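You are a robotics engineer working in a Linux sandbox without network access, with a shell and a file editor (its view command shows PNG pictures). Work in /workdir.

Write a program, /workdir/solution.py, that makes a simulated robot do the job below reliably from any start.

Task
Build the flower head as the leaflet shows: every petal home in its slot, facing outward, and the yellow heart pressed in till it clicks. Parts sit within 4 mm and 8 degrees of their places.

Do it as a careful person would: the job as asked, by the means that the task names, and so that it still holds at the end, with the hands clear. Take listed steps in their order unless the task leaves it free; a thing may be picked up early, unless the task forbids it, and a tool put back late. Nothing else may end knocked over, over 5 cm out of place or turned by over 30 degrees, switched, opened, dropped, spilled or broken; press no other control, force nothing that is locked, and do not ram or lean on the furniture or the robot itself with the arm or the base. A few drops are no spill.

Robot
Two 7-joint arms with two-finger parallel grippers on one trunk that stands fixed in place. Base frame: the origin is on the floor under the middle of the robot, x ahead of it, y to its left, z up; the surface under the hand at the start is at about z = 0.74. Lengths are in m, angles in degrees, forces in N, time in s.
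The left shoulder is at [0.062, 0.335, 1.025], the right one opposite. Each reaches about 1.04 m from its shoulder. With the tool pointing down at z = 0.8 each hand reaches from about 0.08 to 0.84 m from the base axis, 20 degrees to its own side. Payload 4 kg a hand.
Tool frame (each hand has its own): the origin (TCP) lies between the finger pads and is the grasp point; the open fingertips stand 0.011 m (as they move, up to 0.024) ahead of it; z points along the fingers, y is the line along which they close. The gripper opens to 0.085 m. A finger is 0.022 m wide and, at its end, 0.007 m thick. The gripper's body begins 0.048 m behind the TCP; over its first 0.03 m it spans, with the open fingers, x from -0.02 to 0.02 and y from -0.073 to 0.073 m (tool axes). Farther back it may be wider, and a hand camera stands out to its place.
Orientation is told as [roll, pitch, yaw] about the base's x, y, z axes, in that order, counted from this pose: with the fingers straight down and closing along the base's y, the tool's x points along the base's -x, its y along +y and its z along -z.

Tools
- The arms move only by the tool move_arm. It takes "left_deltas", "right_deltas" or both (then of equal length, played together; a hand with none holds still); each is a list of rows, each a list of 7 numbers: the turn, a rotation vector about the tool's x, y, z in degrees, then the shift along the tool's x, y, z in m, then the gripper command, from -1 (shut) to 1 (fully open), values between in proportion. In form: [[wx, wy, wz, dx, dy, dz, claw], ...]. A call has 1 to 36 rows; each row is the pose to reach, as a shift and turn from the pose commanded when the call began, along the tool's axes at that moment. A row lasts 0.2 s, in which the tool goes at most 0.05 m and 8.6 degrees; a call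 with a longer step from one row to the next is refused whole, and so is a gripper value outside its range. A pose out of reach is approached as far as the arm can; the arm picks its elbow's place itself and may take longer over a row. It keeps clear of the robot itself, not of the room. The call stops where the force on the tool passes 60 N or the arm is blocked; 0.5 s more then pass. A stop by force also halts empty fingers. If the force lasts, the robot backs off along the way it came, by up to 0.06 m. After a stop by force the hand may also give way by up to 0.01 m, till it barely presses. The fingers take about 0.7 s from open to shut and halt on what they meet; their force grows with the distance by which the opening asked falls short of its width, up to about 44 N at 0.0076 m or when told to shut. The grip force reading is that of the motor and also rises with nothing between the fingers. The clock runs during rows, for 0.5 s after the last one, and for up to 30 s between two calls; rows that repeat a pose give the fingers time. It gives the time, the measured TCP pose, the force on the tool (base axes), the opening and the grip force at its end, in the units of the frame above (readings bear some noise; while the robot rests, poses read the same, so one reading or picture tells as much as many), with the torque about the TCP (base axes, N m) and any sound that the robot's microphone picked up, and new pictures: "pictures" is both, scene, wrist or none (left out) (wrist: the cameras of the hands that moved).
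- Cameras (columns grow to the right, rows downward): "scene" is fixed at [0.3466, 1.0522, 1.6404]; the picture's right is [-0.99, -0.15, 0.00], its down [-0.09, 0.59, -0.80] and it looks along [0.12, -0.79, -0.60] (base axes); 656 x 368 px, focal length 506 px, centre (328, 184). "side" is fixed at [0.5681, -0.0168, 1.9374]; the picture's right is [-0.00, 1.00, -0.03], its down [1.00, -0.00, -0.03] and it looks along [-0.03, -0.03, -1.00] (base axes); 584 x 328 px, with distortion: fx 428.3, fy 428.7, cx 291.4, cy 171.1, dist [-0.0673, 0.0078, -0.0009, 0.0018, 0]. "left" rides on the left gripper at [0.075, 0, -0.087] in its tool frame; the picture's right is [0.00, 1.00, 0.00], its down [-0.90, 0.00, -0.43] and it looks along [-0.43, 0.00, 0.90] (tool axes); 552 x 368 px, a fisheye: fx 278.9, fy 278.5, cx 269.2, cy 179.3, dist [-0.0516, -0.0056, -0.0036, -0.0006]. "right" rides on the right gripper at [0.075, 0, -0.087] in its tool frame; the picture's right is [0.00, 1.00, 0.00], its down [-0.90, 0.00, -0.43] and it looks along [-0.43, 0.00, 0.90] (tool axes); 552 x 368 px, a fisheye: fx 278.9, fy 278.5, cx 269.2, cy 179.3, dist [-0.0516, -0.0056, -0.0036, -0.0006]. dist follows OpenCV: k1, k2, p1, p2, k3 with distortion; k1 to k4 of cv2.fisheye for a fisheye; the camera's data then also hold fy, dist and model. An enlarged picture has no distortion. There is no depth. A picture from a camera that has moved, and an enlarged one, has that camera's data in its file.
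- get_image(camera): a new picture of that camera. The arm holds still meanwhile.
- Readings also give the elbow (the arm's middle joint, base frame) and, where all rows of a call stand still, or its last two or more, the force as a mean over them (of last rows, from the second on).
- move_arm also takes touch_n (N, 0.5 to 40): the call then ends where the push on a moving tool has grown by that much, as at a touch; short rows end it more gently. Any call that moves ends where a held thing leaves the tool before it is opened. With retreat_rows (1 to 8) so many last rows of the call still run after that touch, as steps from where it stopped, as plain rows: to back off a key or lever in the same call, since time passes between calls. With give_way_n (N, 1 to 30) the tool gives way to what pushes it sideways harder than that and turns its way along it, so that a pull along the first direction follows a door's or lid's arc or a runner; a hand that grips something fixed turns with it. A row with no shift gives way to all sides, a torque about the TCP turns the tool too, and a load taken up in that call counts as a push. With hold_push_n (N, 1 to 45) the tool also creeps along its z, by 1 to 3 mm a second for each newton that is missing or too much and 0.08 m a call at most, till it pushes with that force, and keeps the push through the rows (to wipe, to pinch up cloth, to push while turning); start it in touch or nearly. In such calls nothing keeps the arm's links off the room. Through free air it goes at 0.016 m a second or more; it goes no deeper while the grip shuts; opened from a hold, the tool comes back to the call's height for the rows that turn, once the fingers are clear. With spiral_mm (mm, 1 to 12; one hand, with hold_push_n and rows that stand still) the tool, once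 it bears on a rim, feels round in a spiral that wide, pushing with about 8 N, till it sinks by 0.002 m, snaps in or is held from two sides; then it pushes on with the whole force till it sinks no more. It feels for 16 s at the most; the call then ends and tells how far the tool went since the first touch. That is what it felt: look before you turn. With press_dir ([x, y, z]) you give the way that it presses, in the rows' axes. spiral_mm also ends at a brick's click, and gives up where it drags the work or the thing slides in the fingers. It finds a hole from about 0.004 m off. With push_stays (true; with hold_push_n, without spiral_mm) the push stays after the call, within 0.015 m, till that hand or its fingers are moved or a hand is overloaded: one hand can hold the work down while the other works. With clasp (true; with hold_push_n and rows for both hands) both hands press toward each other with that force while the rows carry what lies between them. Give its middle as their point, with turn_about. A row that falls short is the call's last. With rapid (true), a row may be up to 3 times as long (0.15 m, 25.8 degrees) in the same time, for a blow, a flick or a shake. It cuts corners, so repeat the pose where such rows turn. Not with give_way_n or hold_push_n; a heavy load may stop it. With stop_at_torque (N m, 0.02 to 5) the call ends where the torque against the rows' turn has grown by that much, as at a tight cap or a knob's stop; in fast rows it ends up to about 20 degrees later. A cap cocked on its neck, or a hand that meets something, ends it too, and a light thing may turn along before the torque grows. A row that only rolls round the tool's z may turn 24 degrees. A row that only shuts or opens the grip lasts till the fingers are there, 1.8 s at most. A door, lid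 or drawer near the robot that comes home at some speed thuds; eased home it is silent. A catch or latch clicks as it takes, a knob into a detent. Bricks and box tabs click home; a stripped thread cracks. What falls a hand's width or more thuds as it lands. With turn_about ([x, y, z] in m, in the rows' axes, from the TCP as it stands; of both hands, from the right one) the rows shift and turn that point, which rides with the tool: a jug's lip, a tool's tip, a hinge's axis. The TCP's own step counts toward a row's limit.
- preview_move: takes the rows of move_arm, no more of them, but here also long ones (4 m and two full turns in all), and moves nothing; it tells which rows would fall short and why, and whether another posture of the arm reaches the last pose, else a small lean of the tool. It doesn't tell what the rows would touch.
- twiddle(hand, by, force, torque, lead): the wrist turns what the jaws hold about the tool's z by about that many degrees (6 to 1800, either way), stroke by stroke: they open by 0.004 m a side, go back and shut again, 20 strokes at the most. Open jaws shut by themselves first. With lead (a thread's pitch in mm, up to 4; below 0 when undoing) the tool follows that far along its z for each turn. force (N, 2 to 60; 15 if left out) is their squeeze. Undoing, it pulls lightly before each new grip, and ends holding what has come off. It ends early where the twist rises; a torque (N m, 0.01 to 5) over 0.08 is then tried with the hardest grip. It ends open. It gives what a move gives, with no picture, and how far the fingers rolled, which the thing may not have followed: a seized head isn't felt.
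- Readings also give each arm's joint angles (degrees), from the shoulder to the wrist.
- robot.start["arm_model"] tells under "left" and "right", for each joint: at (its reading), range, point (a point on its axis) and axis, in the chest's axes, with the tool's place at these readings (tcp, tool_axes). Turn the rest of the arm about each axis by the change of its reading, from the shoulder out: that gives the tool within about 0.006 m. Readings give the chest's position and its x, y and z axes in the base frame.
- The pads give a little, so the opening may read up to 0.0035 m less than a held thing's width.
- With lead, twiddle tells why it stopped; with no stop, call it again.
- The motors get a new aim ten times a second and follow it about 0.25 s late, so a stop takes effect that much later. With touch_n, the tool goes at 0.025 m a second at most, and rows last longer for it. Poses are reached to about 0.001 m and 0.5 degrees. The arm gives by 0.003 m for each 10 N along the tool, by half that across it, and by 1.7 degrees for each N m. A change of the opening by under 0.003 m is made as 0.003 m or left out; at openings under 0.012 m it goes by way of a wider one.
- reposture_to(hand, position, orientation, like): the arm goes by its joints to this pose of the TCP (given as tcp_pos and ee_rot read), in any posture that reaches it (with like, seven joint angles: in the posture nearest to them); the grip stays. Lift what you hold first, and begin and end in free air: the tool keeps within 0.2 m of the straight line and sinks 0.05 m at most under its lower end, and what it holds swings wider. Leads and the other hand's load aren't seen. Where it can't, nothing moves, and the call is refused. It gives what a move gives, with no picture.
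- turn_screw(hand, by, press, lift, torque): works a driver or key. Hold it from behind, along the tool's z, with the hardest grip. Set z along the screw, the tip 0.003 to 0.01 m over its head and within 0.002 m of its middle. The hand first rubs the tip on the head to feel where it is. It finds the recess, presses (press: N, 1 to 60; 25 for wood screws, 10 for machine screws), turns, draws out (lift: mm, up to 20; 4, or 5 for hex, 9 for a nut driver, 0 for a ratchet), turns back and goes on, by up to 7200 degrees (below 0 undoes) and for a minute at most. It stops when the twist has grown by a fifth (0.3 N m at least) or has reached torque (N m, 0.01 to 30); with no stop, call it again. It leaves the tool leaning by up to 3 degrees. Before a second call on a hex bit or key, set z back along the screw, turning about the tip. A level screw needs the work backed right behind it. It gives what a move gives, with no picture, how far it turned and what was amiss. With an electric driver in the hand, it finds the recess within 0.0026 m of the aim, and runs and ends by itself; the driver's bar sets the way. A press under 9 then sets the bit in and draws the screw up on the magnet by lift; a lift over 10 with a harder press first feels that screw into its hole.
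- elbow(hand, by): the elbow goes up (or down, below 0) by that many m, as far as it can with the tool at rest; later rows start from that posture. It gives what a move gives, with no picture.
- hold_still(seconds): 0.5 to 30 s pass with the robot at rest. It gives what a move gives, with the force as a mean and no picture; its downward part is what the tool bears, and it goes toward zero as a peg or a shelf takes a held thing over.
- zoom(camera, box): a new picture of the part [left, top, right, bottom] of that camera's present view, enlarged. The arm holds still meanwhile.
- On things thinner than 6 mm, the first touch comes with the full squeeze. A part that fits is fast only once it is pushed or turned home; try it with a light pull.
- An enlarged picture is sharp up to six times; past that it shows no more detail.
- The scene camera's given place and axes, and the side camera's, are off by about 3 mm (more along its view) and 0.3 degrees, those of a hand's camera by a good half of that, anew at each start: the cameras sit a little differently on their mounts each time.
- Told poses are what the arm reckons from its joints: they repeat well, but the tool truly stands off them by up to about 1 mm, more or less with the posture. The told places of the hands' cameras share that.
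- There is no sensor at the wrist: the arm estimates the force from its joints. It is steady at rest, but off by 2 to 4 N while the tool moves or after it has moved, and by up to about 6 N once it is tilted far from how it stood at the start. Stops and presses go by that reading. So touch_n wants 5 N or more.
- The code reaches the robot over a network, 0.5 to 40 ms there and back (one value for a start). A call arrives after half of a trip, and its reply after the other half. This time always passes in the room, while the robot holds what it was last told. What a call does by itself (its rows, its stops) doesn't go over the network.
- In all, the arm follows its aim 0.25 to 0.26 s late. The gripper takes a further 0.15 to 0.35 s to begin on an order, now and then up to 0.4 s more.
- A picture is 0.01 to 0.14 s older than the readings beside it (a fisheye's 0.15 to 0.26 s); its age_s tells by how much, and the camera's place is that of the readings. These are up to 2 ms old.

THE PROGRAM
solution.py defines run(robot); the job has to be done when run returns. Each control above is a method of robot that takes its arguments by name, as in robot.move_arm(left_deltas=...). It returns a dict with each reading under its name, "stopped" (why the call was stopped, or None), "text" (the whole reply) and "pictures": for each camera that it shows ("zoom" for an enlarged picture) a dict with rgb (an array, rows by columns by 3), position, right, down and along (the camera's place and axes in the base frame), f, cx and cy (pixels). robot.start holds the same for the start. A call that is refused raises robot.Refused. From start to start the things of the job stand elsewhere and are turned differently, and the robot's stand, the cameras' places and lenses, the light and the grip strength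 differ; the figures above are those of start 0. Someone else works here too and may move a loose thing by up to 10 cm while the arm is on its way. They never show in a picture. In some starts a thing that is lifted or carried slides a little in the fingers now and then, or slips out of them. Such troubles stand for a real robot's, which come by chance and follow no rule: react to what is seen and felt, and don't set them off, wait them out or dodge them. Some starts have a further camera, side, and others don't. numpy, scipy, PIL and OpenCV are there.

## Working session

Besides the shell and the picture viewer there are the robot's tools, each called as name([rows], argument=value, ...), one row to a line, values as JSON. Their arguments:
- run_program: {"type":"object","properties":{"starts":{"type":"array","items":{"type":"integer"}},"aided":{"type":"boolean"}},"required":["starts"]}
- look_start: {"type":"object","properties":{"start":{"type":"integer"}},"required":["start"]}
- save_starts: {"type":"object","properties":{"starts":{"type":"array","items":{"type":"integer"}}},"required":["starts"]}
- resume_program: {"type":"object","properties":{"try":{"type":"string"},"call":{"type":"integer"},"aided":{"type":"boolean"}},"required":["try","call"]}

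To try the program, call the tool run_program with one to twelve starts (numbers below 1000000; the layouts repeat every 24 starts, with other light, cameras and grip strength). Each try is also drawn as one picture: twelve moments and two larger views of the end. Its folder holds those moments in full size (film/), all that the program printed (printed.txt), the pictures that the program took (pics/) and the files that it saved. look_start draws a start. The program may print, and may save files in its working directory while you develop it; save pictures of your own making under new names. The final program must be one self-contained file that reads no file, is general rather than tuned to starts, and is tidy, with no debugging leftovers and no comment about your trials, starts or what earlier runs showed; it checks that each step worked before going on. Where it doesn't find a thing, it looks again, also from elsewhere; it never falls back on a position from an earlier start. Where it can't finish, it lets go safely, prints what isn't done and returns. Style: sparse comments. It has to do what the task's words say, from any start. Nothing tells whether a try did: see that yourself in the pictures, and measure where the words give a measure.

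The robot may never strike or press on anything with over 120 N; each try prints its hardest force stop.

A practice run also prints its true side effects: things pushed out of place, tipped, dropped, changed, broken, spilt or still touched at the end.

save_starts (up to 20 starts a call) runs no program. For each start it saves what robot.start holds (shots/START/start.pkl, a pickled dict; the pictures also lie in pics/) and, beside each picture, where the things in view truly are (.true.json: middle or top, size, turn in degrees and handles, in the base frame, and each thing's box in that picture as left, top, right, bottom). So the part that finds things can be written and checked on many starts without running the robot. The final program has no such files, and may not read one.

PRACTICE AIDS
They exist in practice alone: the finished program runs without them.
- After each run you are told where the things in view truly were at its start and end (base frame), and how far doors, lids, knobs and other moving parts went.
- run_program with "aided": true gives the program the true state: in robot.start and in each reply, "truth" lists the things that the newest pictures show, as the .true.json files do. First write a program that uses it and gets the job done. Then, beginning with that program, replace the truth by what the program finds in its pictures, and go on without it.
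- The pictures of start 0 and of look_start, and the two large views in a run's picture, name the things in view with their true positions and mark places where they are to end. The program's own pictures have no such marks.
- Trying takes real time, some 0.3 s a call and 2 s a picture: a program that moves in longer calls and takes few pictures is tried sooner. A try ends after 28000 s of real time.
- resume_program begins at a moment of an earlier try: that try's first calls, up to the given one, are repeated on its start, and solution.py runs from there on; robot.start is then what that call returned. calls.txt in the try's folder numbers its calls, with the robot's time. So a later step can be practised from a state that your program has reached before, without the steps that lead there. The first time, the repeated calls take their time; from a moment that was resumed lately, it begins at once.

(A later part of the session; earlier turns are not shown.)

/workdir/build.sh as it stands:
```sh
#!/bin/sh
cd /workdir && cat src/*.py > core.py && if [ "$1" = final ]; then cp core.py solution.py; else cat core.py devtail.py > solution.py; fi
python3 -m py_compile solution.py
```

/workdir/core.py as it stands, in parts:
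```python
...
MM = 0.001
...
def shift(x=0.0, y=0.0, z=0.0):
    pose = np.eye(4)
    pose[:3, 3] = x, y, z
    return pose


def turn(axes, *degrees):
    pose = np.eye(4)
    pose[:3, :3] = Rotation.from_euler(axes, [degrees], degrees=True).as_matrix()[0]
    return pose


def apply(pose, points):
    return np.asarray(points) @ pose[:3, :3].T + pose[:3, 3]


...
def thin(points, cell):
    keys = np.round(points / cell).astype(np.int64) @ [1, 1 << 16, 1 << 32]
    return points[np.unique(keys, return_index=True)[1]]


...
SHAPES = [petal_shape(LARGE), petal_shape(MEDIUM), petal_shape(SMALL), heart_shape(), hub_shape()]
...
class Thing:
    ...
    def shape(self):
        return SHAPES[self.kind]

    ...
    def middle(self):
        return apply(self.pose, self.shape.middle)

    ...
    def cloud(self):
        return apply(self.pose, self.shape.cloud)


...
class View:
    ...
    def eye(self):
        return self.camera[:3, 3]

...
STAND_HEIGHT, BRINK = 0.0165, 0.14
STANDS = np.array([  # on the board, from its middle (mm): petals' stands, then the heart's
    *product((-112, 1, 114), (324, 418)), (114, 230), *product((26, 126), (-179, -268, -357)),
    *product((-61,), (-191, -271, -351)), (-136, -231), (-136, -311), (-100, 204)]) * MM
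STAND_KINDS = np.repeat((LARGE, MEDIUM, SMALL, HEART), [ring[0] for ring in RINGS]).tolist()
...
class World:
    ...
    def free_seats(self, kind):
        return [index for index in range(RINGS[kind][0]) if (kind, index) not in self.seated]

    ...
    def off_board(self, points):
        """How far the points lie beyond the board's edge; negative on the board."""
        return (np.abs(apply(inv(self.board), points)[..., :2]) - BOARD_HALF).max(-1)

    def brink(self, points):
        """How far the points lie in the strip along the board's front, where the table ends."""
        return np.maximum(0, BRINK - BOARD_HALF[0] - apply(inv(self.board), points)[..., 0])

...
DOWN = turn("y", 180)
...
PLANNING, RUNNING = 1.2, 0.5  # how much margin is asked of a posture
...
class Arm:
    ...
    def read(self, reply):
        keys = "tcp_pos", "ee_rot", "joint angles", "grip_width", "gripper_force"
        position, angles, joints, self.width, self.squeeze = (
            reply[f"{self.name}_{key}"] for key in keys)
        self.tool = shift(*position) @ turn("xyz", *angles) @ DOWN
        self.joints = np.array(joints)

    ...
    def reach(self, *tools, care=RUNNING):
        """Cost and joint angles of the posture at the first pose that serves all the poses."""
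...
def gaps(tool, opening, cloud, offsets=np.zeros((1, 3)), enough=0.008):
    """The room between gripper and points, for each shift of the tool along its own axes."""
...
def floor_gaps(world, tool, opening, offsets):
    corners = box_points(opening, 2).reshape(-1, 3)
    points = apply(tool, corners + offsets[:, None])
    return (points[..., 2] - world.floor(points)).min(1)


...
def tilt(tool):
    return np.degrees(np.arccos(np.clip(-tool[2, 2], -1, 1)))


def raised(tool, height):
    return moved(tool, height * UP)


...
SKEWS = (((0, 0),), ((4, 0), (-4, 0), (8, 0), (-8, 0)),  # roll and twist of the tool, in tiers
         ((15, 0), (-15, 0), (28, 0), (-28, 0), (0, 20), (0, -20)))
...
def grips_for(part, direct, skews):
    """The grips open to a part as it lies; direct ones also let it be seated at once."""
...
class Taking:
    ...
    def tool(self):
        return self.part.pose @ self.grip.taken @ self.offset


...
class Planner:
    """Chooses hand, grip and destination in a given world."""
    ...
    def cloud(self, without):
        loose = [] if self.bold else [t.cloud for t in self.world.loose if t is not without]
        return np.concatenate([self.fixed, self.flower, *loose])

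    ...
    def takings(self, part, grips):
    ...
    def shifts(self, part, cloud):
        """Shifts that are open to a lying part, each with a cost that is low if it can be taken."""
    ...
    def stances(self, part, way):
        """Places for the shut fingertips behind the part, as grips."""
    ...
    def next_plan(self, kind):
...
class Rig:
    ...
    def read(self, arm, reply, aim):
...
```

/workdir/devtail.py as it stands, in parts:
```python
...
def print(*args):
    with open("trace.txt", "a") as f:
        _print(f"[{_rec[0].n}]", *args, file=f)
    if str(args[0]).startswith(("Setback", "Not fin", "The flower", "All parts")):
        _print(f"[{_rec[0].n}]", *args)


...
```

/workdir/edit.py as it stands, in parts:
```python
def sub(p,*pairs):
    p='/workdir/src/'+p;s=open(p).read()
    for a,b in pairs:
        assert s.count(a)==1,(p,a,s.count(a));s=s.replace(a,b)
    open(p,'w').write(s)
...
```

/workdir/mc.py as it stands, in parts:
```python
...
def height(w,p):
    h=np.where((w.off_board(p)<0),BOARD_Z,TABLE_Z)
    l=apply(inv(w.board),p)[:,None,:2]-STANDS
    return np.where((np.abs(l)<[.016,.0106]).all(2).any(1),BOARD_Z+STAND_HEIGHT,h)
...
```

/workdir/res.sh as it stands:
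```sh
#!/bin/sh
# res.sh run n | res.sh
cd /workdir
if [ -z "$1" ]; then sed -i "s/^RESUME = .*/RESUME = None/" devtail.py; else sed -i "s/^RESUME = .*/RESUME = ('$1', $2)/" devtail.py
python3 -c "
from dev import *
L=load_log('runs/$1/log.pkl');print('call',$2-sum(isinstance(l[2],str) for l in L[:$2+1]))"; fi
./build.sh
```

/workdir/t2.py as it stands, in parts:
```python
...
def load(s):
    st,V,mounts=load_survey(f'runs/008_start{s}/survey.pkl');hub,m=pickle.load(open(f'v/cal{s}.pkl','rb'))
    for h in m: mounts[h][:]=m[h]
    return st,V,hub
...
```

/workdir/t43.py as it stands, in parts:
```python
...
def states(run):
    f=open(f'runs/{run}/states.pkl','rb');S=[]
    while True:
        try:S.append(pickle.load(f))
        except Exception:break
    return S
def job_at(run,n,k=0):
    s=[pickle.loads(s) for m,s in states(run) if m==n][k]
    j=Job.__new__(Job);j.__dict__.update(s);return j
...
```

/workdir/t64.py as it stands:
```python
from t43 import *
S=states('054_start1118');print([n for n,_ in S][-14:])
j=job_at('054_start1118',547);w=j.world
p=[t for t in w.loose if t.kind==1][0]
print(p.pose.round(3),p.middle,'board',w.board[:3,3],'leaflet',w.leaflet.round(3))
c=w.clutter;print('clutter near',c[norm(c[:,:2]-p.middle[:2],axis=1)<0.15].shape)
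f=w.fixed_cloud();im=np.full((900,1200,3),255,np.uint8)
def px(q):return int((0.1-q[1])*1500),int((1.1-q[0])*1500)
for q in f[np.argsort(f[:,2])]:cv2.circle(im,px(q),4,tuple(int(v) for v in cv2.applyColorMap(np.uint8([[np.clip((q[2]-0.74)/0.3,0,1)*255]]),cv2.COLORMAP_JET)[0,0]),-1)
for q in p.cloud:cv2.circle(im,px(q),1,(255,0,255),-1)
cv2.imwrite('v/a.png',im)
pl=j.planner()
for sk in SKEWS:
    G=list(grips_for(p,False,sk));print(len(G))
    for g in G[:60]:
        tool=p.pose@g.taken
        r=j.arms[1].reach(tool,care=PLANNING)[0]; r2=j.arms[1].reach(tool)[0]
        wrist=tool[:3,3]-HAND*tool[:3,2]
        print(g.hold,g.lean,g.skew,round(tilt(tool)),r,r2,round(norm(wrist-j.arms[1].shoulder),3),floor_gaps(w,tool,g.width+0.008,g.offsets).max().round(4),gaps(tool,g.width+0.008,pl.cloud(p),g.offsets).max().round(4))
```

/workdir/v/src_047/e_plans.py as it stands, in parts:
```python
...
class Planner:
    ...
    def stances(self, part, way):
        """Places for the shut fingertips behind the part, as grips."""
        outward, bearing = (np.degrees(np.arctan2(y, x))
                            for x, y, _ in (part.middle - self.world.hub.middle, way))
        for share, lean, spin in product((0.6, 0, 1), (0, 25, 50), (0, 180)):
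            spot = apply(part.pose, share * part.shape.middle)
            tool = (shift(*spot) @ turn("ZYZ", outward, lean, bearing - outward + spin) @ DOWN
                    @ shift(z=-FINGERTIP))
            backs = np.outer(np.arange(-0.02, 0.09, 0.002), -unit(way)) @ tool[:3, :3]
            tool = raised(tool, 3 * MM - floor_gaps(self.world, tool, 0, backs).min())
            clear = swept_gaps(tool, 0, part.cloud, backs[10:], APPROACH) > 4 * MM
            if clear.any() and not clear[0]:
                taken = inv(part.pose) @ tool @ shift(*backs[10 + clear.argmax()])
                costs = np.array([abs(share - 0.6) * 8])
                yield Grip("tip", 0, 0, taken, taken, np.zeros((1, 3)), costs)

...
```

View /workdir/v/a.png

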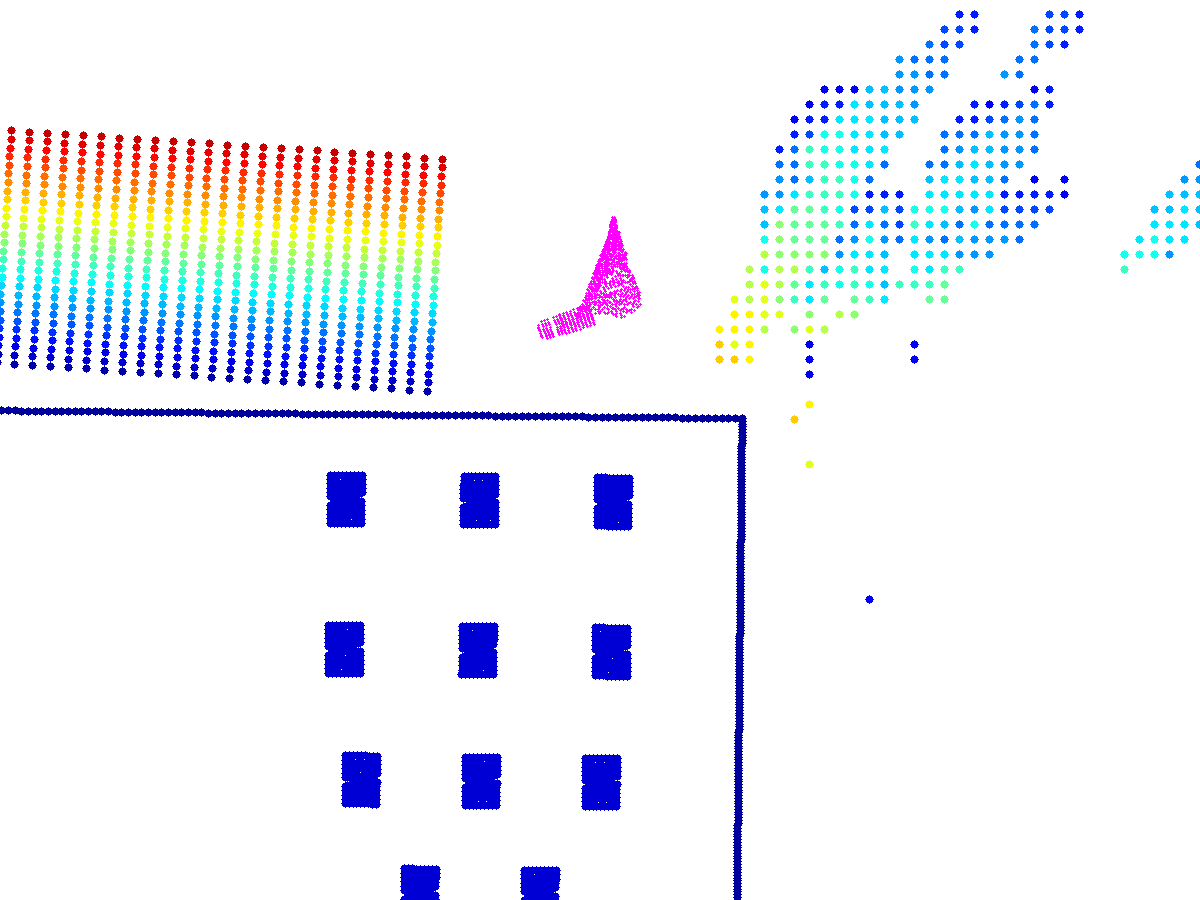

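```bash
cd /workdir; python3 t64.py 2>&1 | tail -n 101 | grep -v "inf inf" | head -80; cat t48.py; cat mc.py | head -40
```

```text
tang -150 8 63 inf 1.6740533413438765 0.729 -0.0072 -0.0051
tang -150 8 63 inf 1.6740533413438765 0.729 -0.0072 -0.0064
tang -135 4 64 0.7905561196787821 0.7905561196787821 0.628 -0.0128 -0.0055
tang -135 4 57 0.28750283841036967 0.28750283841036967 0.654 -0.0047 -0.0041
tang -135 8 54 0.09413146174324416 0.09413146174324416 0.669 -0.0042 -0.0028
tang -135 4 64 0.22611536118061548 0.22611536118061548 0.628 -0.0128 -0.0055
tang -135 4 57 0.10559805355047011 0.10559805355047011 0.654 -0.0047 -0.0041
tang -135 8 54 0.08568979058765915 0.08568979058765915 0.669 -0.0042 -0.0028
tang -120 4 56 0.6488092257330429 0.6488092257330429 0.584 -0.0053 -0.0043
tang -120 4 49 0.7115622042155856 0.7115622042155856 0.612 -0.0043 0.0007
tang -120 8 60 0.964046573894439 0.964046573894439 0.573 -0.0101 -0.0032
tang -120 8 46 0.07482282182381399 0.07482282182381399 0.628 -0.0038 0.0034
tang -120 4 56 0.6488092257330429 0.6488092257330429 0.584 -0.0053 -0.0043
tang -120 4 49 0.11809019259747754 0.11809019259747754 0.612 -0.0043 0.0007
tang -120 8 60 0.964046573894439 0.964046573894439 0.573 -0.0101 -0.0032
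tang -120 8 46 0.07482282182381399 0.07482282182381399 0.628 -0.0038 0.0034
tang -105 4 52 1.5587441513176317 1.5587441513176317 0.569 -0.0049 -0.003
tang -105 4 44 0.564826609090568 0.564826609090568 0.597 -0.0033 0.0029
tang -105 8 56 1.8449436046488537 1.8449436046488537 0.558 -0.0054 -0.0019
tang -105 8 40 0.10923490783127329 0.10923490783127329 0.614 -0.0026 0.0057
tang -105 4 52 1.308320053311902 1.308320053311902 0.569 -0.0049 -0.003
tang -105 4 44 0.3912652527395578 0.3912652527395578 0.597 -0.0033 0.0029
tang -105 8 56 1.8152366984651553 1.8152366984651553 0.558 -0.0054 -0.0019
tang -105 8 40 0.10923490783127329 0.10923490783127329 0.614 -0.0026 0.0057
100
tang -135 15 48 0.040114633513179454 0.040114633513179454 0.698 -0.0033 0.0041
tang -135 20 60 0.45597046448601475 0.45597046448601475 0.64 -0.0123 -0.0001
tang -135 20 60 0.17655986526023393 0.17655986526023393 0.64 -0.0026 -0.0016
tang -135 15 48 0.040114633513179454 0.040114633513179454 0.698 -0.0033 0.0032
tang -135 20 60 0.1699228667321306 0.1699228667321306 0.64 -0.0123 -0.0001
tang -135 20 60 0.1699228667321306 0.1699228667321306 0.64 -0.0155 -0.0016
tang -120 15 40 0.03259485751844116 0.03259485751844116 0.66 -0.0025 0.0075
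tang -120 28 29 inf 1.3522532236800213 0.727 0.0 0.008
tang -120 20 53 0.3233402867847 0.3233402867847 0.597 -0.0043 -0.0041
tang -120 20 53 1.1396303525508868 1.1396303525508868 0.597 -0.0034 0.0015
"""plans for parts in odd attitudes"""
from t43 import *
eul=lambda T:Rotation.from_matrix(T[:3,:3]).as_euler('ZXY',degrees=True).round()
def show(j,part):
    t0=time.process_time();P=j.planner();p=P.staging_plan(part)
    if not p: print('   none',round(time.process_time()-t0));return
    c,pose,rest=P.best_spot(p.arm,part,p.grip,p.costs-np.where(np.isfinite(p.costs),p.costs,0))
    print('  ',p.arm.name,p.grip.hold,p.grip.lean,p.grip.skew,'tilt',round(tilt(p.tool)),p.offset[:3,3]/MM,'cost',round(p.cost,1),'release',eul(pose),'tilt',round(tilt(pose@p.grip.settled)),'gap',round(1000*(apply(pose,part.shape.cloud)[:,2].min()-BOARD_Z),1),'t',round(time.process_time()-t0))
if __name__=='__main__':
  for run,ns in (('038_start21',(519,590,661,714,786,859,959)),('038_start23',(779,807,911)),('036_start17',(747,)),('034_start58',(619,))):
    for n in ns:
        j=job_at(run,n,-1);w=j.world;due=next(k for k in range(4) if w.free_seats(k))
        for part in w.loose:
            if part.kind==due and not part.sunk and part.pose[2,:3]@turn('y',LYING_PITCH[due])[2,:3]<0.8:
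                print(run,n,due,(part.pose[:3,3]*1000).round(),eul(part.pose));show(j,part)
"""mc.py kind seed count [back] : how often is there no plan for a part that lies somewhere"""
from dev import *
def height(w,p):
    h=np.where((w.off_board(p)<0),BOARD_Z,TABLE_Z)
    l=apply(inv(w.board),p)[:,None,:2]-STANDS
    return np.where((np.abs(l)<[.016,.0106]).all(2).any(1),BOARD_Z+STAND_HEIGHT,h)
def settle(w,kind,x,y,yaw,pitch,rng):
    S=SHAPES[kind];pts=thin(S.cloud,.004);com=S.middle*.3+[0,0,.002] if kind<3 else S.middle
    def pose(a):
        T=turn('ZXY',yaw,a[0],a[1]);c=apply(T,com);T=shift(x-c[0],y-c[1])@T
        p=apply(T,pts);T=raised(T,(height(w,p)-p[:,2]).max());return T,apply(T,com)[2]
    a=np.array([0.,pitch]);e=pose(a)[1]
    for i in range(250):
        b=a+rng.normal(size=2)*(3 if i<150 else 1);f=pose(b)[1]
        if f<e: a,e=b,f
    return pose(a)[0]
def sample_world(kind,n,back):
    rng=np.random.default_rng(n*4+kind)
    while True:
        s=int(rng.integers(12));st,w=pickle.load(open(f'v/world{s}.pkl','rb'));w.attempts=Counter()
        box=[((-.25,.22),(.12,.55)),((-.1,.25),(-.55,-.1)),((-.3,.05),(-.53,.15)),((-.25,.05),(.05,.35))][kind]
        x,y,_=apply(w.board,[rng.uniform(*box[0]),rng.uniform(*box[1]),0])
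        if x<.27 or np.hypot(x-w.hub.pose[0,3],y-w.hub.pose[1,3])<.1: continue
        T=settle(w,kind,x,y,rng.uniform(0,360),-90 if back else LYING_PITCH[kind],rng);t=Thing(kind,T)
        if w.leaflet is not None:
            l=apply(inv(w.leaflet),t.cloud)
            if ((l[:,0]>-.005)&(np.abs(l[:,1])<.22)).any(): continue
        w.loose=[o for o in w.loose if o.sunk or o.kind==3]
        w.loose=[o for o in w.loose if not(o.kind==3 and kind==3) and cKDTree(o.cloud).query(t.cloud)[0].min()>.003]+[t]
        return s,st,w,t
def sim(st,w,t,cls=Planner):
    """the others are taken to go in without trouble, in their order"""
    arms=[Arm(h,st) for h in('left','right')];out=[]
    def stage(k):
        if k.push is not None:
            out.append(f'<drag{(k.push*1000).round()} tilt{tilt(k.tool):.0f}:{k.cost:.0f}>');t.pose=moved(t.pose,k.push);w.attempts['pushes']+=1;return
        g=k.grip.fixed(k.grip.settled@k.offset);c,pose,rest=P.best_spot(k.arm,t,g,g.costs,*([k.flip] if hasattr(k,'flip') else []));t.pose=rest;t.cleared=True
        out.append(f'[{k.grip.hold}{k.grip.lean}s{k.grip.skew}:{k.cost:.0f}]')
    for o in w.loose: o.cleared=o is not t
    for i in range(4):
```

```bash
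cd /workdir; sed -n 40,200p mc.py; ls v/*.pkl
```

```text
    for i in range(4):
        P=cls(w,arms);k=P.clearing_plan()
        if not k: break
        out.append('pre');stage(k)
    w.loose=[o for o in w.loose if o.kind>t.kind or o is t]
    w.seated={(kind,i):w.seated_part(kind,i) for kind in range(t.kind+1) for i in range(RINGS[kind][0])};del w.seated[t.kind,0]
    for i in range(5):
        for o in w.loose: o.cleared=True
        P=cls(w,arms);k=P.next_plan(t.kind)
        if not k: out.append('STUCK');break
        if k.direct: out.append(f'{k.grip.lean}s{k.grip.skew}:{k.cost:.0f}');break
        stage(k)
    return ' '.join(out)
if __name__=='__main__':
    kind=int(sys.argv[1]);back=len(sys.argv)>3
    for n in eval(sys.argv[2]):
        s,st,w,t=sample_world(kind,n,back);t0=time.time()
        d=f"k{kind}{'b'*back} n{n} w{s} {(t.pose[:3,3]*1000).round()} {Rotation.from_matrix(t.pose[:3,:3]).as_euler('ZXY',degrees=True).round()} hub {norm(t.middle[:2]-w.hub.pose[:2,3])*1000:.0f}"
        print(d,sim(st,w,t),f'{time.time()-t0:.0f}s',flush=True)
v/boards.pkl
v/cal0.pkl
v/cal1.pkl
v/cal2.pkl
v/colours.pkl
v/lean.pkl
v/stuck10.pkl
v/stuck3.pkl
v/stuck8.pkl
v/world0.pkl
v/world1.pkl
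v/world10.pkl
v/world11.pkl
v/world2.pkl
v/world3.pkl
v/world4.pkl
v/world5.pkl
v/world6.pkl
v/world7.pkl
v/world8.pkl
v/world9.pkl
v/worlds.pkl
```

```bash
cd /workdir; cat > t65.py <<'E'
"""where slipped parts landed"""
from t43 import *
import glob,re
eul=lambda T:Rotation.from_matrix(T[:3,:3]).as_euler('ZXY',degrees=True).round()
for f in sorted(glob.glob('runs/0[3-9]*/printed.txt')):
    run=f.split('/')[1];T=open(f).read()
    ns=[int(n) for n in re.findall(r'\[(\d+)\] Setback: a part slipped',T)]
    if not ns or not os.path.exists(f'runs/{run}/states.pkl'): continue
    try:
        S=[(n,pickle.loads(s)) for n,s in states(run)]
    except Exception as e:
        print(run,'?',e);continue
    for n in ns:
        before=[s for m,s in S if m<n]; after=[s for m,s in S if m>n]
        at=[s for m,s in S if m==n]
        if not before or not after or not at: continue
        w0,w1=at[0]['world'],after[0]['world']
        new=[t for t in w1.loose if all(norm(t.middle-o.middle)>0.02 or o.kind!=t.kind for o in w0.loose)]
        arm=min(at[0]['arms'],key=lambda a:a.width)
        print(run,n,'built' if 'is built' in T else 'FAIL',arm.grip.hold,'hand',(arm.tool[:3,3]*1000).round(),[(t.kind,(t.middle*1000).round().tolist(),'off',round(w1.off_board(t.middle)*1000),eul(t.pose)[1:].tolist()) for t in new])
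E
python3 t65.py
```

```text
034_start51 449 built block hand [ 756. -240.  949.] [(1, [835.0, -319.0, 764.0], 'off', -5, [-44.0, 48.0])]
034_start58 578 FAIL block hand [ 411. -342.  930.] []
035_start58 707 built head hand [571. 252. 930.] [(3, [458.0, 124.0, 771.0], 'off', -32, [0.0, 79.0])]
036_start78 74 FAIL head hand [383. 287. 930.] []
038_start102 260 built block hand [634. 391. 934.] [(0, [562.0, 371.0, 764.0], 'off', -130, [0.0, 31.0])]
038_start21 479 built block hand [568. 274. 949.] [(1, [624.0, 354.0, 781.0], 'off', -110, [-44.0, -90.0])]
038_start23 738 built head hand [ 507.  278. 1061.] [(3, [518.0, 338.0, 764.0], 'off', -151, [0.0, 180.0])]
046_start36 429 built block hand [ 581. -193.  934.] [(1, [571.0, -254.0, 764.0], 'off', -66, [-3.0, 47.0])]
046_start39 104 built block hand [ 531.  372. 1000.] [(2, [494.0, 412.0, 761.0], 'off', -125, [-2.0, -124.0])]
046_start41 559 built block hand [ 684. -296.  936.] [(1, [699.0, -362.0, 763.0], 'off', -45, [-3.0, 48.0])]
047_start60 717 built head hand [ 469.  265. 1060.] [(3, [472.0, 287.0, 769.0], 'off', -167, [0.0, 78.0])]
047_start64 516 built block hand [584. 111. 947.] [(1, [538.0, 111.0, 768.0], 'off', -137, [0.0, 57.0])]
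047_start64 723 built block hand [ 474. -275.  920.] [(2, [463.0, -300.0, 777.0], 'off', -149, [0.0, -89.0])]
054_start1107 206 built block hand [654. 239. 936.] [(0, [623.0, 170.0, 760.0], 'off', -145, [1.0, 32.0])]
054_start1118 504 FAIL block hand [ 821. -283.  928.] [(1, [920.0, -307.0, 773.0], 'off', 98, [44.0, -91.0])]
```

```bash
cd /workdir; cat > mc2.py <<'E'
"""mc2.py range : parts dropped beyond the board, in any attitude"""
from mc import *
def tumble(w,kind,x,y,rng):
    S=SHAPES[kind];pts=thin(S.cloud,.004);com=S.middle*.45+[0,0,.002] if kind<3 else S.middle
    def pose(R):
        T=np.eye(4);T[:3,:3]=R;c=apply(T,com);T=shift(x-c[0],y-c[1])@T
        p=apply(T,pts);T=raised(T,(height(w,p)-p[:,2]).max());return T,apply(T,com)[2]
    R=Rotation.random(random_state=int(rng.integers(1e9))).as_matrix();e=pose(R)[1]
    for i in range(500):
        B=Rotation.from_rotvec(np.r_[rng.normal(size=2),0]*(0.07 if i<350 else 0.015)).as_matrix()@R;f=pose(B)[1]
        if f<e: R,e=B,f
    return pose(R)[0]
RUNS=['046_start3%d'%i for i in (6,9)]+['046_start41','047_start60','047_start64','054_start1118','054_start1107','054_start1013','054_start1037','054_start58','054_start61']
def case(n):
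    rng=np.random.default_rng(n)
    kind=int(rng.choice([0,0,1,1,1,2,3]))
    while True:
        run=RUNS[rng.integers(len(RUNS))]
        S=[pickle.loads(s) for m,s in states(run)]
        S=[s for s in S if s['world'].hub and len(s['world'].free_seats(kind))==1 and not any(a.held for a in s['arms']) and all(not s['world'].free_seats(k) for k in range(kind))]
        if not S: continue
        s=S[0];w=s['world'];w.attempts=Counter()
        st=STANDS[np.array(STAND_KINDS)==kind];c=st[rng.integers(len(st))]
        for _ in range(100):
            x,y,_=apply(w.board,[*(c+rng.normal(size=2)*0.09),0])
            if x>0.27 and x<0.99 and (w.off_board(np.array([x,y,0]))>0.0 or '-in' in sys.argv) and w.brink(np.array([x,y,0]))<BRINK+0.03: break
        else: continue
        t=Thing(kind,tumble(w,kind,x,y,rng))
        if w.leaflet is not None:
            l=apply(inv(w.leaflet),t.cloud)
            if ((l[:,0]>-.005)&(np.abs(l[:,1])<.22)).any(): continue
        if len(w.clutter) and cKDTree(w.clutter).query(t.cloud)[0].min()<0.012: continue
        if norm(t.middle[:2]-w.hub.pose[:2,3])<0.11: continue
        w.loose=[o for o in w.loose if o.kind>kind and cKDTree(o.cloud).query(t.cloud)[0].min()>.003]+[t]
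        return run,s,w,t
def say(k): return 'NONE' if not k else f'{k.arm.name[0]} {k.grip.hold}{k.grip.lean} s{k.grip.skew} t{tilt(k.tool):.0f} c{k.cost:.0f}'+(f' push{(k.push*1000).round()}' if k.push is not None else ' direct'*k.direct)
if __name__=='__main__':
    for n in eval(sys.argv[1]):
        f=f'v/case{n}{"i"*("-in" in sys.argv)}.pkl'
        if not os.path.exists(f): pickle.dump(case(n),open(f,'wb'))
        run,s,w,t=pickle.load(open(f,'rb'));t0=time.process_time()
        for o in w.loose:o.cleared=True
        k=Planner(w,s['arms']).next_plan(t.kind)
        print(n,'k',t.kind,(t.middle*1000).round(),'off',round(w.off_board(t.middle)*1000),Rotation.from_matrix(t.pose[:3,:3]).as_euler('ZXY',degrees=True).round(),say(k),f'{time.process_time()-t0:.0f}s',flush=True)
E
(OMP_NUM_THREADS=1 timeout 550 python3 mc2.py 'range(0,40)' > v/mcA.txt 2>&1 &) ; sleep 3; OMP_NUM_THREADS=1 timeout 550 python3 mc2.py 'range(40,80)' > v/mcB.txt 2>&1; sleep 10; cat v/mcA.txt v/mcB.txt
```

```text
Traceback (most recent call last):
  File "/workdir/mc2.py", line 40, in <module>
    if not os.path.exists(f): pickle.dump(case(n),open(f,'wb'))
                                          ~~~~^^^
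  File "/workdir/mc2.py", line 19, in case
    S=[pickle.loads(s) for m,s in states(run)]
                                  ^^^^^^
NameError: name 'states' is not defined
Traceback (most recent call last):
  File "/workdir/mc2.py", line 40, in <module>
    if not os.path.exists(f): pickle.dump(case(n),open(f,'wb'))
                                          ~~~~^^^
  File "/workdir/mc2.py", line 19, in case
    S=[pickle.loads(s) for m,s in states(run)]
                                  ^^^^^^
NameError: name 'states' is not defined
```

```bash
cd /workdir; rm -f v/case*.pkl; sed -i 's/^from mc import \*/from mc import *\nfrom t43 import states/' mc2.py; (OMP_NUM_THREADS=1 timeout 550 python3 mc2.py 'range(0,40)' > v/mcA.txt 2>&1 &) ; sleep 3; OMP_NUM_THREADS=1 timeout 550 python3 mc2.py 'range(40,80)' > v/mcB.txt 2>&1; sleep 10; cat v/mcA.txt v/mcB.txt
```

```text
0 k 2 [ 339. -474.  749.] off 32 [-160.   -0.   62.] r block60 s0 t2 c7 5s
1 k 1 [ 599. -477.  772.] off 31 [-116.  -43.  -90.] r blade45 s0 t17 c22 8s
2 k 2 [ 361. -410.  752.] off 17 [  88.  -10. -118.] r tang-165 s8 t58 c24 10s
3 k 2 [ 486. -462.  752.] off 47 [-82. -10.  68.] r block10 s0 t59 c4 direct 0s
4 k 2 [ 360. -396.  754.] off 7 [-84.  -0.  57.] r block0 s0 t57 c4 direct 1s
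5 k 1 [ 824. -466.  749.] off 94 [-164.    0. -139.] NONE 12s
6 k 1 [ 882. -244.  754.] off 90 [-166.   -0.   47.] r block10 s4 t37 c7 direct 1s
7 k 3 [471. 160. 768.] off 7 [ 57. -59. -51.] r head-15 s28 t40 c14 8s
8 k 2 [ 293. -265.  764.] off -21 [154.  -0. -96.] l tip0 s0 t0 c26 push[ 0. 56.  0.] 5s
9 k 1 [ 828. -320.  754.] off 36 [112.  -1.  47.] r block0 s4 t47 c11 5s
10 k 2 [ 558. -561.  766.] off 44 [14. 78. -0.] r tang-75 s0 t3 c11 8s
11 k 0 [699. 474. 749.] off 68 [-160.    0. -161.] l block150 s0 t49 c20 9s
12 k 1 [ 730. -248.  756.] off -13 [ -35.   -5. -129.] r tang105 s28 t55 c23 5s
13 k 3 [412. 146. 761.] off 14 [ 74. -46. -84.] l head-30 s28 t46 c17 6s
14 k 0 [792. 312. 753.] off 1 [ -35.   -6. -156.] NONE 1s
15 k 3 [314. 240. 764.] off 2 [-93.  20. 179.] l head105 s0 t59 c4 8s
16 k 1 [ 403. -478.  754.] off 83 [-168.    0.   47.] r block45 s0 t2 c5 6s
17 k 2 [ 432. -144.  755.] off -6 [16. -0. 56.] r block20 s0 t36 c4 direct 0s
18 k 3 [290. 156. 760.] off 19 [ -7.  65. -79.] r tip0 s0 t0 c39 push[56.  0.  0.] 4s
19 k 1 [ 566. -605.  772.] off 57 [ -3.  43. -90.] r blade15 s0 t62 c17 8s
20 k 3 [270. 244. 764.] off 4 [-51.  19. 168.] l head105 s0 t53 c3 6s
21 k 1 [ 418. -442.  754.] off -2 [ -31.    8. -133.] r tang-120 s28 t42 c26 9s
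22 k 2 [ 315. -433.  752.] off 1 [ 112.  -10. -118.] r tang165 s0 t61 c19 6s
23 k 0 [492. 436. 760.] off -5 [ 126.   17. -148.] l block150 s0 t64 c18 6s
24 k 1 [ 695. -320.  749.] off 58 [-175.    0. -139.] r block165 s28 t60 c24 12s
25 k 1 [ 537. -448.  754.] off 100 [43.  0. 47.] r block60 s0 t13 c5 6s
26 k 3 [462. 148. 762.] off 15 [ 62. -80. 167.] l tip0 s0 t0 c34 push[48. 28.  0.] 5s
27 k 0 [348. 509. 749.] off 66 [  22.    1. -161.] l tang120 s0 t62 c20 8s
28 k 1 [ 435. -420.  772.] off 25 [-146.  -43.  -90.] r blade30 s0 t23 c19 9s
29 k 3 [441. 519. 756.] off 30 [150.  -0. 180.] l head120 s0 t60 c5 8s
30 k 0 [673. 660. 749.] off 190 [-175.    1. -161.] l block135 s0 t64 c15 4s
31 k 1 [ 706. -416.  754.] off 24 [ 124.   -6. -146.] r block150 s0 t65 c14 10s
32 k 3 [300. 553. 762.] off 13 [-162.  -78.  147.] l tip0 s0 t0 c45 push[56.  0.  0.] 4s
33 k 3 [306. 216. 767.] off 3 [100.  69.  43.] r tip0 s0 t0 c38 push[ 48. -28.   0.] 3s
34 k 0 [300. 428. 758.] off -25 [ 168.   -0. -149.] l tang105 s28 t64 c20 5s
40 k 1 [315. -85. 760.] off -3 [-45.  -2.  41.] r block0 s0 t41 c3 direct 1s
41 k 1 [ 781. -381.  757.] off 49 [24. -0. 52.] r block60 s0 t8 c5 5s
42 k 0 [701. 415. 753.] off 17 [-105.   -5. -165.] l block135 s0 t60 c13 3s
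43 k 1 [ 508. -516.  749.] off 72 [ -77.    0. -139.] r tip0 s0 t0 c28 push[ 0. 56.  0.] 17s
44 k 1 [ 632. -149.  760.] off 8 [-111.   -1.   41.] r block0 s4 t41 c4 direct 1s
45 k 3 [470.  18. 768.] off 7 [ -4.  10. -71.] r head-10 s8 t60 c5 direct 1s
46 k 1 [ 739. -397.  759.] off 5 [ 1. -2. 42.] r block60 s0 t18 c7 4s
47 k 0 [510. 496. 764.] off 56 [82. 41. 18.] l block30 s4 t39 c5 direct 1s
48 k 0 [526. 418. 754.] off 81 [-49.  -0.  30.] l block40 s0 t10 c3 direct 0s
49 k 0 [807. 585. 749.] off 167 [-125.    0. -161.] l block135 s8 t64 c16 8s
50 k 2 [ 284. -240.  749.] off 25 [  22.    1. -136.] r block-180 s20 t44 c18 21s
51 k 1 [ 632. -556.  757.] off 39 [-116.    0.   52.] r block0 s0 t52 c4 direct 0s
52 k 3 [651. 409. 759.] off 16 [162. -57.  77.] l tip0 s0 t0 c38 push[-48. -28.   0.] 6s
53 k 2 [ 646. -301.  752.] off 8 [  87.   10. -118.] l tang-165 s28 t33 c22 6s
54 k 1 [ 814. -492.  749.] off 78 [ 119.    0. -139.] r block165 s0 t56 c19 5s
55 k 3 [403. 328. 759.] off 23 [-131.  -52.  -79.] l tip0 s0 t0 c40 push[56.  0.  0.] 5s
56 k 1 [ 654. -271.  771.] off -20 [175.  46.  21.] r block0 s0 t50 c4 direct 1s
57 k 0 [748. 554. 777.] off 116 [-14. -48. -90.] l tang90 s28 t14 c20 5s
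58 k 1 [ 633. -146.  766.] off -5 [-113.   37.   33.] l block0 s4 t45 c5 direct 1s
59 k 2 [ 462. -186.  764.] off 16 [ 68.  41. -90.] r blade-15 s0 t49 c14 7s
60 k 0 [586. 546. 754.] off 57 [40. -0. 30.] l block30 s0 t0 c3 direct 0s
61 k 1 [ 709. -494.  773.] off 27 [ 90. -39. -90.] r blade0 s0 t45 c18 8s
62 k 1 [ 908. -298.  772.] off 65 [-123.   43.  -90.] NONE 4s
63 k 1 [ 915. -293.  772.] off 72 [-105.  -44.  -90.] NONE 3s
64 k 1 [ 688. -304.  753.] off 15 [ -21.   -6. -134.] r tip0 s0 t0 c26 push[-28.  48.   0.] 8s
65 k 0 [490. 633. 754.] off 145 [-60.  -1.  30.] l block-10 s0 t40 c2 direct 0s
66 k 3 [357.  12. 763.] off 13 [  -5.   -1. -149.] l head-165 s0 t16 c14 6s
67 k 2 [ 566. -553.  752.] off 5 [-127.   -9. -118.] r block-180 s8 t61 c17 8s
68 k 1 [ 704. -404.  754.] off 23 [ -53.   -7. -133.] r tang105 s28 t53 c26 7s
69 k 0 [878. 249. 758.] off 35 [-125.   13. -151.] NONE 8s
70 k 1 [ 694. -353.  754.] off 13 [-104.   -6. -144.] r block150 s15 t65 c15 13s
71 k 3 [356. 279. 760.] off 20 [165.  81.  59.] r tip0 s0 t0 c38 push[56.  0.  0.] 3s
72 k 3 [422. 345. 772.] off 4 [  73.    1. -129.] l head-180 s0 t51 c8 5s
73 k 2 [ 445. -470.  767.] off 26 [ 33.  62. -90.] r blade-30 s0 t44 c15 10s
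74 k 0 [591. 501. 764.] off 7 [  17.  -22. -142.] l tang90 s8 t63 c14 2s
75 k 1 [ 732. -272.  760.] off -11 [  40.   17. -125.] r tang-120 s28 t33 c26 5s
76 k 1 [ 591. -482.  751.] off 36 [ -45.    4. -136.] r tip0 s0 t0 c29 push[-48.  28.   0.] 11s
77 k 0 [796. 487. 754.] off 5 [-27.  -1.  30.] l block40 s0 t10 c3 direct 0s
78 k 2 [ 298. -257.  749.] off 16 [ 87. -11.  62.] r block10 s0 t53 c3 direct 0s
79 k 0 [736. 238. 777.] off 55 [120.  47. -90.] NONE 6s
```

```bash
cd /workdir; cat > t66.py <<'E'
from mc2 import *
for n in eval(sys.argv[1]):
    run,s,w,t=pickle.load(open(f'v/case{n}.pkl','rb'));P=Planner(w,s['arms']);cloud=P.cloud(t)
    print(n,t.kind,(t.middle*1000).round(),(t.pose[:3,3]*1000).round(),Rotation.from_matrix(t.pose[:3,:3]).as_euler('ZXY',degrees=True).round(),'leaflet',apply(inv(w.leaflet),t.middle).round(3))
    C=Counter()
    for sk in SKEWS:
        G=list(grips_for(t,False,sk))
        for g in G:
            tool=t.pose@g.taken
            r=min(a.reach(tool,care=PLANNING)[0] for a in s['arms'])<np.inf
            fl=floor_gaps(w,tool,g.width+0.008,g.offsets).max()>MM;ob=gaps(tool,g.width+0.008,cloud,g.offsets).max()>MM
            C[g.hold,'reach'*int(r),'floor'*int(fl),'clear'*int(ob)]+=1
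        T=list(P.takings(t,G));C['takings']+=len(T)
    for k,v in C.items():print('    ',k,v)
    print('   shifts',[(round(c),(way*1000).round()[:2].tolist(),len(list(P.stances(t,way)))) for c,way in P.shifts(t,cloud)])
E
python3 t66.py 5,14,62,63,69,79
```

```text
5 1 [ 824. -466.  749.] [ 773. -481.  757.] [-164.    0. -139.] leaflet [ 0.098 -0.398  0.067]
     ('block', 'reach', 'floor', '') 69
     ('block', '', 'floor', '') 74
     ('block', 'reach', '', '') 17
     ('tang', 'reach', 'floor', '') 74
     ('tang', '', 'floor', '') 32
     ('tang', 'reach', 'floor', 'clear') 45
     takings 18
     ('tang', 'reach', '', '') 3
     ('block', '', '', '') 8
     ('block', 'reach', 'floor', 'clear') 2
     ('block', '', '', 'clear') 2
     ('tang', 'reach', '', 'clear') 2
   shifts [(33, [-43.0, 25.0], 18), (33, [-50.0, 0.0], 12), (30, [-25.0, 43.0], 18), (35, [-43.0, -25.0], 12), (33, [-17.0, 10.0], 18), (46, [-20.0, 0.0], 12), (32, [0.0, 50.0], 18), (33, [-10.0, 17.0], 18), (47, [-17.0, -10.0], 12), (34, [0.0, 20.0], 18)]
14 0 [792. 312. 753.] [835. 282. 760.] [ -35.   -6. -156.] leaflet [-0.023  0.277  0.002]
     ('block', '', 'floor', '') 69
     ('block', '', '', '') 35
     ('tang', '', 'floor', '') 132
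     ('tang', '', 'floor', 'clear') 30
     takings 0
     ('block', '', 'floor', 'clear') 4
     ('tang', '', '', 'clear') 2
     ('tang', 'reach', 'floor', '') 14
     ('tang', '', '', '') 2
     ('block', 'reach', 'floor', '') 2
     ('tang', 'reach', '', '') 2
   shifts [(35, [-43.0, 25.0], 18), (36, [0.0, 20.0], 18), (36, [-17.0, 10.0], 18), (37, [0.0, 50.0], 18), (37, [-17.0, -10.0], 18), (37, [-50.0, 0.0], 18), (37, [-25.0, 43.0], 16), (37, [-20.0, 0.0], 18), (38, [-10.0, 17.0], 16), (39, [-10.0, -17.0], 18)]
62 1 [ 908. -298.  772.] [ 905. -345.  747.] [-123.   43.  -90.] leaflet [ 0.008 -0.279  0.041]
     ('block', 'reach', '', '') 55
     ('block', 'reach', '', 'clear') 15
     ('tang', '', '', '') 49
     ('tang', '', '', 'clear') 65
     ('blade', '', 'floor', '') 12
     takings 0
     ('block', '', '', '') 8
     ('block', '', '', 'clear') 8
     ('tang', 'reach', '', '') 2
     ('tang', '', 'floor', 'clear') 2
   shifts [(33, [-50.0, 0.0], 18), (47, [-43.0, 25.0], 18), (33, [-43.0, -25.0], 18), (49, [-25.0, 43.0], 18), (50, [-20.0, 0.0], 18), (50, [-17.0, 10.0], 18), (36, [-25.0, -43.0], 18), (50, [-17.0, -10.0], 18), (50, [-10.0, 17.0], 18), (51, [-10.0, -17.0], 18)]
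63 1 [ 915. -293.  772.] [ 882. -327.  747.] [-105.  -44.  -90.] leaflet [ 0.014 -0.275  0.045]
     ('block', '', '', '') 40
     ('block', '', '', 'clear') 46
     ('tang', 'reach', '', '') 72
     ('tang', 'reach', '', 'clear') 26
     ('blade', '', 'floor', '') 10
     takings 0
     ('tang', '', '', 'clear') 6
     ('tang', '', '', '') 12
     ('tang', 'reach', 'floor', 'clear') 2
   shifts [(49, [-50.0, 0.0], 18), (50, [-43.0, 25.0], 18), (50, [-20.0, 0.0], 18), (50, [-25.0, 43.0], 18), (50, [-25.0, -43.0], 14), (50, [-17.0, 10.0], 18), (50, [-43.0, -25.0], 12), (51, [-17.0, -10.0], 12), (51, [-10.0, 17.0], 18), (51, [-10.0, -17.0], 14)]
69 0 [878. 249. 758.] [847. 206. 760.] [-125.   13. -151.] leaflet [0.019 0.269 0.032]
     ('block', 'reach', '', '') 69
     ('block', '', '', '') 30
     ('tang', 'reach', 'floor', 'clear') 59
     ('tang', '', 'floor', 'clear') 32
     ('tang', '', 'floor', '') 69
     ('tang', '', '', '') 3
     ('tang', 'reach', 'floor', '') 14
     ('tang', 'reach', '', '') 2
     ('blade', '', 'floor', 'clear') 7
     ('blade', '', 'floor', '') 1
     takings 53
     ('block', '', 'floor', '') 8
     ('tang', 'reach', '', 'clear') 3
     ('block', 'reach', 'floor', '') 1
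   shifts [(45, [-50.0, 0.0], 18), (30, [-43.0, 25.0], 18), (48, [-43.0, -25.0], 12), (35, [0.0, 20.0], 18), (35, [0.0, 50.0], 18), (35, [-25.0, 43.0], 18), (37, [-10.0, 17.0], 18), (37, [-20.0, 0.0], 18), (35, [-17.0, 10.0], 18), (39, [-17.0, -10.0], 12)]
79 0 [736. 238. 777.] [694. 246. 747.] [120.  47. -90.] leaflet [-0.008  0.237  0.039]
     ('block', '', '', '') 16
     ('tang', 'reach', '', '') 116
     ('blade', 'reach', 'floor', '') 2
     ('blade', '', 'floor', '') 10
     takings 0
     ('block', 'reach', '', '') 8
     ('tang', 'reach', '', 'clear') 4
   shifts [(29, [-50.0, 0.0], 12), (27, [-43.0, 25.0], 18), (29, [-25.0, 43.0], 18), (32, [-43.0, -25.0], 18), (33, [-17.0, 10.0], 18), (46, [-20.0, 0.0], 12), (47, [-17.0, -10.0], 18), (47, [-10.0, 17.0], 18), (31, [0.0, 50.0], 16), (47, [0.0, 20.0], 16)]
```

```bash
cd /workdir; cp -r src v/src_054; cat edit.py; python3 - <<'E'
from edit import sub
sub('e_plans.py',
('''        outward, bearing = (np.degrees(np.arctan2(y, x))
                            for x, y, _ in (part.middle - self.world.hub.middle, way))
        for share, lean, spin in product((0.6, 0, 1), (0, 25, 50), (0, 180)):
            spot = apply(part.pose, share * part.shape.middle)
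            tool = (shift(*spot) @ turn("ZYZ", outward, lean, bearing - outward + spin) @ DOWN
''','''        shoulder = min((arm.shoulder - part.middle for arm in self.arms), key=norm)
        outward, homeward, bearing = (np.degrees(np.arctan2(y, x)) for x, y, _ in (
            part.middle - self.world.hub.middle, shoulder, way))
        leans = *product([outward], (0, 25, 50)), *product([homeward], (30, 50))
        for share, (side, lean), spin in product((0.6, 0, 1), leans, (0, 180)):
            spot = apply(part.pose, share * part.shape.middle)
            tool = (shift(*spot) @ turn("ZYZ", side, lean, bearing - side + spin) @ DOWN
'''))
E
python3 - <<'E'
import sys;sys.argv=['x']
from mc2 import *
from t43 import job_at
j=job_at('054_start1118',547);w=j.world
t=[t for t in w.loose if t.kind==1][0]
pickle.dump(('real',dict(arms=j.arms),w,t),open('v/case1000.pkl','wb'))
E
python3 mc2.py 5,14,62,63,69,79,1000
```

```text
def sub(p,*pairs):
    p='/workdir/src/'+p;s=open(p).read()
    for a,b in pairs:
        assert s.count(a)==1,(p,a,s.count(a));s=s.replace(a,b)
    open(p,'w').write(s)
def between(p,a,b,new):
    p='/workdir/src/'+p;s=open(p).read()
    assert s.count(a)==1,(a,s.count(a));i=s.index(a);j=s.index(b,i) if b else len(s)
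    open(p,'w').write(s[:i]+new+s[j:])
5 k 1 [ 824. -466.  749.] off 94 [-164.    0. -139.] NONE 13s
14 k 0 [792. 312. 753.] off 1 [ -35.   -6. -156.] l tip0 s0 t30 c37 push[-23. -13.   0.] 5s
62 k 1 [ 908. -298.  772.] off 65 [-123.   43.  -90.] r tip0 s0 t50 c39 push[-56.   0.   0.] 6s
63 k 1 [ 915. -293.  772.] off 72 [-105.  -44.  -90.] r tip0 s0 t30 c53 push[-28.  48.   0.] 6s
69 k 0 [878. 249. 758.] off 35 [-125.   13. -151.] l tip0 s0 t30 c40 push[-23. -13.   0.] 10s
79 k 0 [736. 238. 777.] off 55 [120.  47. -90.] l tip0 s0 t30 c34 push[-48. -28.   0.] 8s
1000 k 1 [ 920. -307.  773.] off 98 [109.  44. -91.] r tip0 s0 t50 c59 push[-48. -28.   0.] 5s
```

```bash
cd /workdir; ./res.sh 054_start1118 547; grep -n "^RESUME" solution.py
```

```text
call 546
2297:RESUME = ('054_start1118', 547)
```

resume_program(try="054_start1118", call=546)

```text
start 1118: the program ran to its end; ended at 2344 s after 538 calls; force stops 0; side effects: none; picture: runs/055_start1118/film.png
truly, at the start (base frame, m): flower hub middle [0.576, 0.123, 0.792], turned 173.0 degrees; large flower petal middle [0.53, 0.456, 0.761], turned -92.0 degrees; large flower petal middle [0.649, 0.428, 0.774], turned -91.0 degrees; large flower petal middle [0.793, 0.486, 0.747], turned 172.0 degrees; large flower petal middle [0.535, 0.335, 0.774], turned -91.0 degrees; large flower petal middle [0.648, 0.334, 0.774], turned -91.0 degrees; large flower petal middle [0.761, 0.332, 0.774], turned -91.0 degrees; large flower petal middle [0.759, 0.238, 0.774], turned -91.0 degrees; medium flower petal middle [0.666, -0.164, 0.783], turned -91.0 degrees; medium flower petal middle [0.665, -0.253, 0.783], turned -91.0 degrees; medium flower petal middle [0.664, -0.342, 0.783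], turned -91.0 degrees; medium flower petal middle [0.766, -0.165, 0.783], turned -91.0 degrees; medium flower petal middle [0.765, -0.254, 0.783], turned -91.0 degrees; medium flower petal middle [0.862, -0.395, 0.742], turned -51.0 degrees; small flower petal middle [0.514, -0.03, 0.751], turned 111.0 degrees; small flower petal middle [0.625, -0.031, 0.751], turned 129.0 degrees
truly, at the end (base frame, m): flower hub middle [0.575, 0.123, 0.792], turned 174.0 degrees; large flower petal middle [0.585, 0.22, 0.833], turned 84.0 degrees; large flower petal middle [0.607, 0.032, 0.833], turned -71.0 degrees; large flower petal middle [0.506, 0.192, 0.833], turned 135.0 degrees; large flower petal middle [0.657, 0.175, 0.833], turned 32.0 degrees; large flower petal middle [0.478, 0.112, 0.833], turned -173.0 degrees; large flower petal middle [0.523, 0.041, 0.833], turned -122.0 degrees; large flower petal middle [0.666, 0.091, 0.833], turned -19.0 degrees; medium flower petal middle [0.531, 0.064, 0.849], turned -126.0 degrees; medium flower petal middle [0.502, 0.131, 0.849], turned 174.0 degrees; medium flower petal middle [0.605, 0.056, 0.849], turned -66.0 degrees; medium flower petal middle [0.618, 0.183, 0.849], turned 54.0 degrees; medium flower petal middle [0.648, 0.115, 0.849], turned -6.0 degrees; medium flower petal middle [0.545, 0.19, 0.849], turned 114.0 degrees; small flower petal middle [0.579, 0.169, 0.861], turned 84.0 degrees; small flower petal middle [0.598, 0.083, 0.861], turned -60.0 degrees
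[6] Setback: the medium petal isn't where it was.
[187] Setback: the medium petal isn't where it was laid.
[536] The flower head is built.
cpu 149 calls 538 refused 3
```

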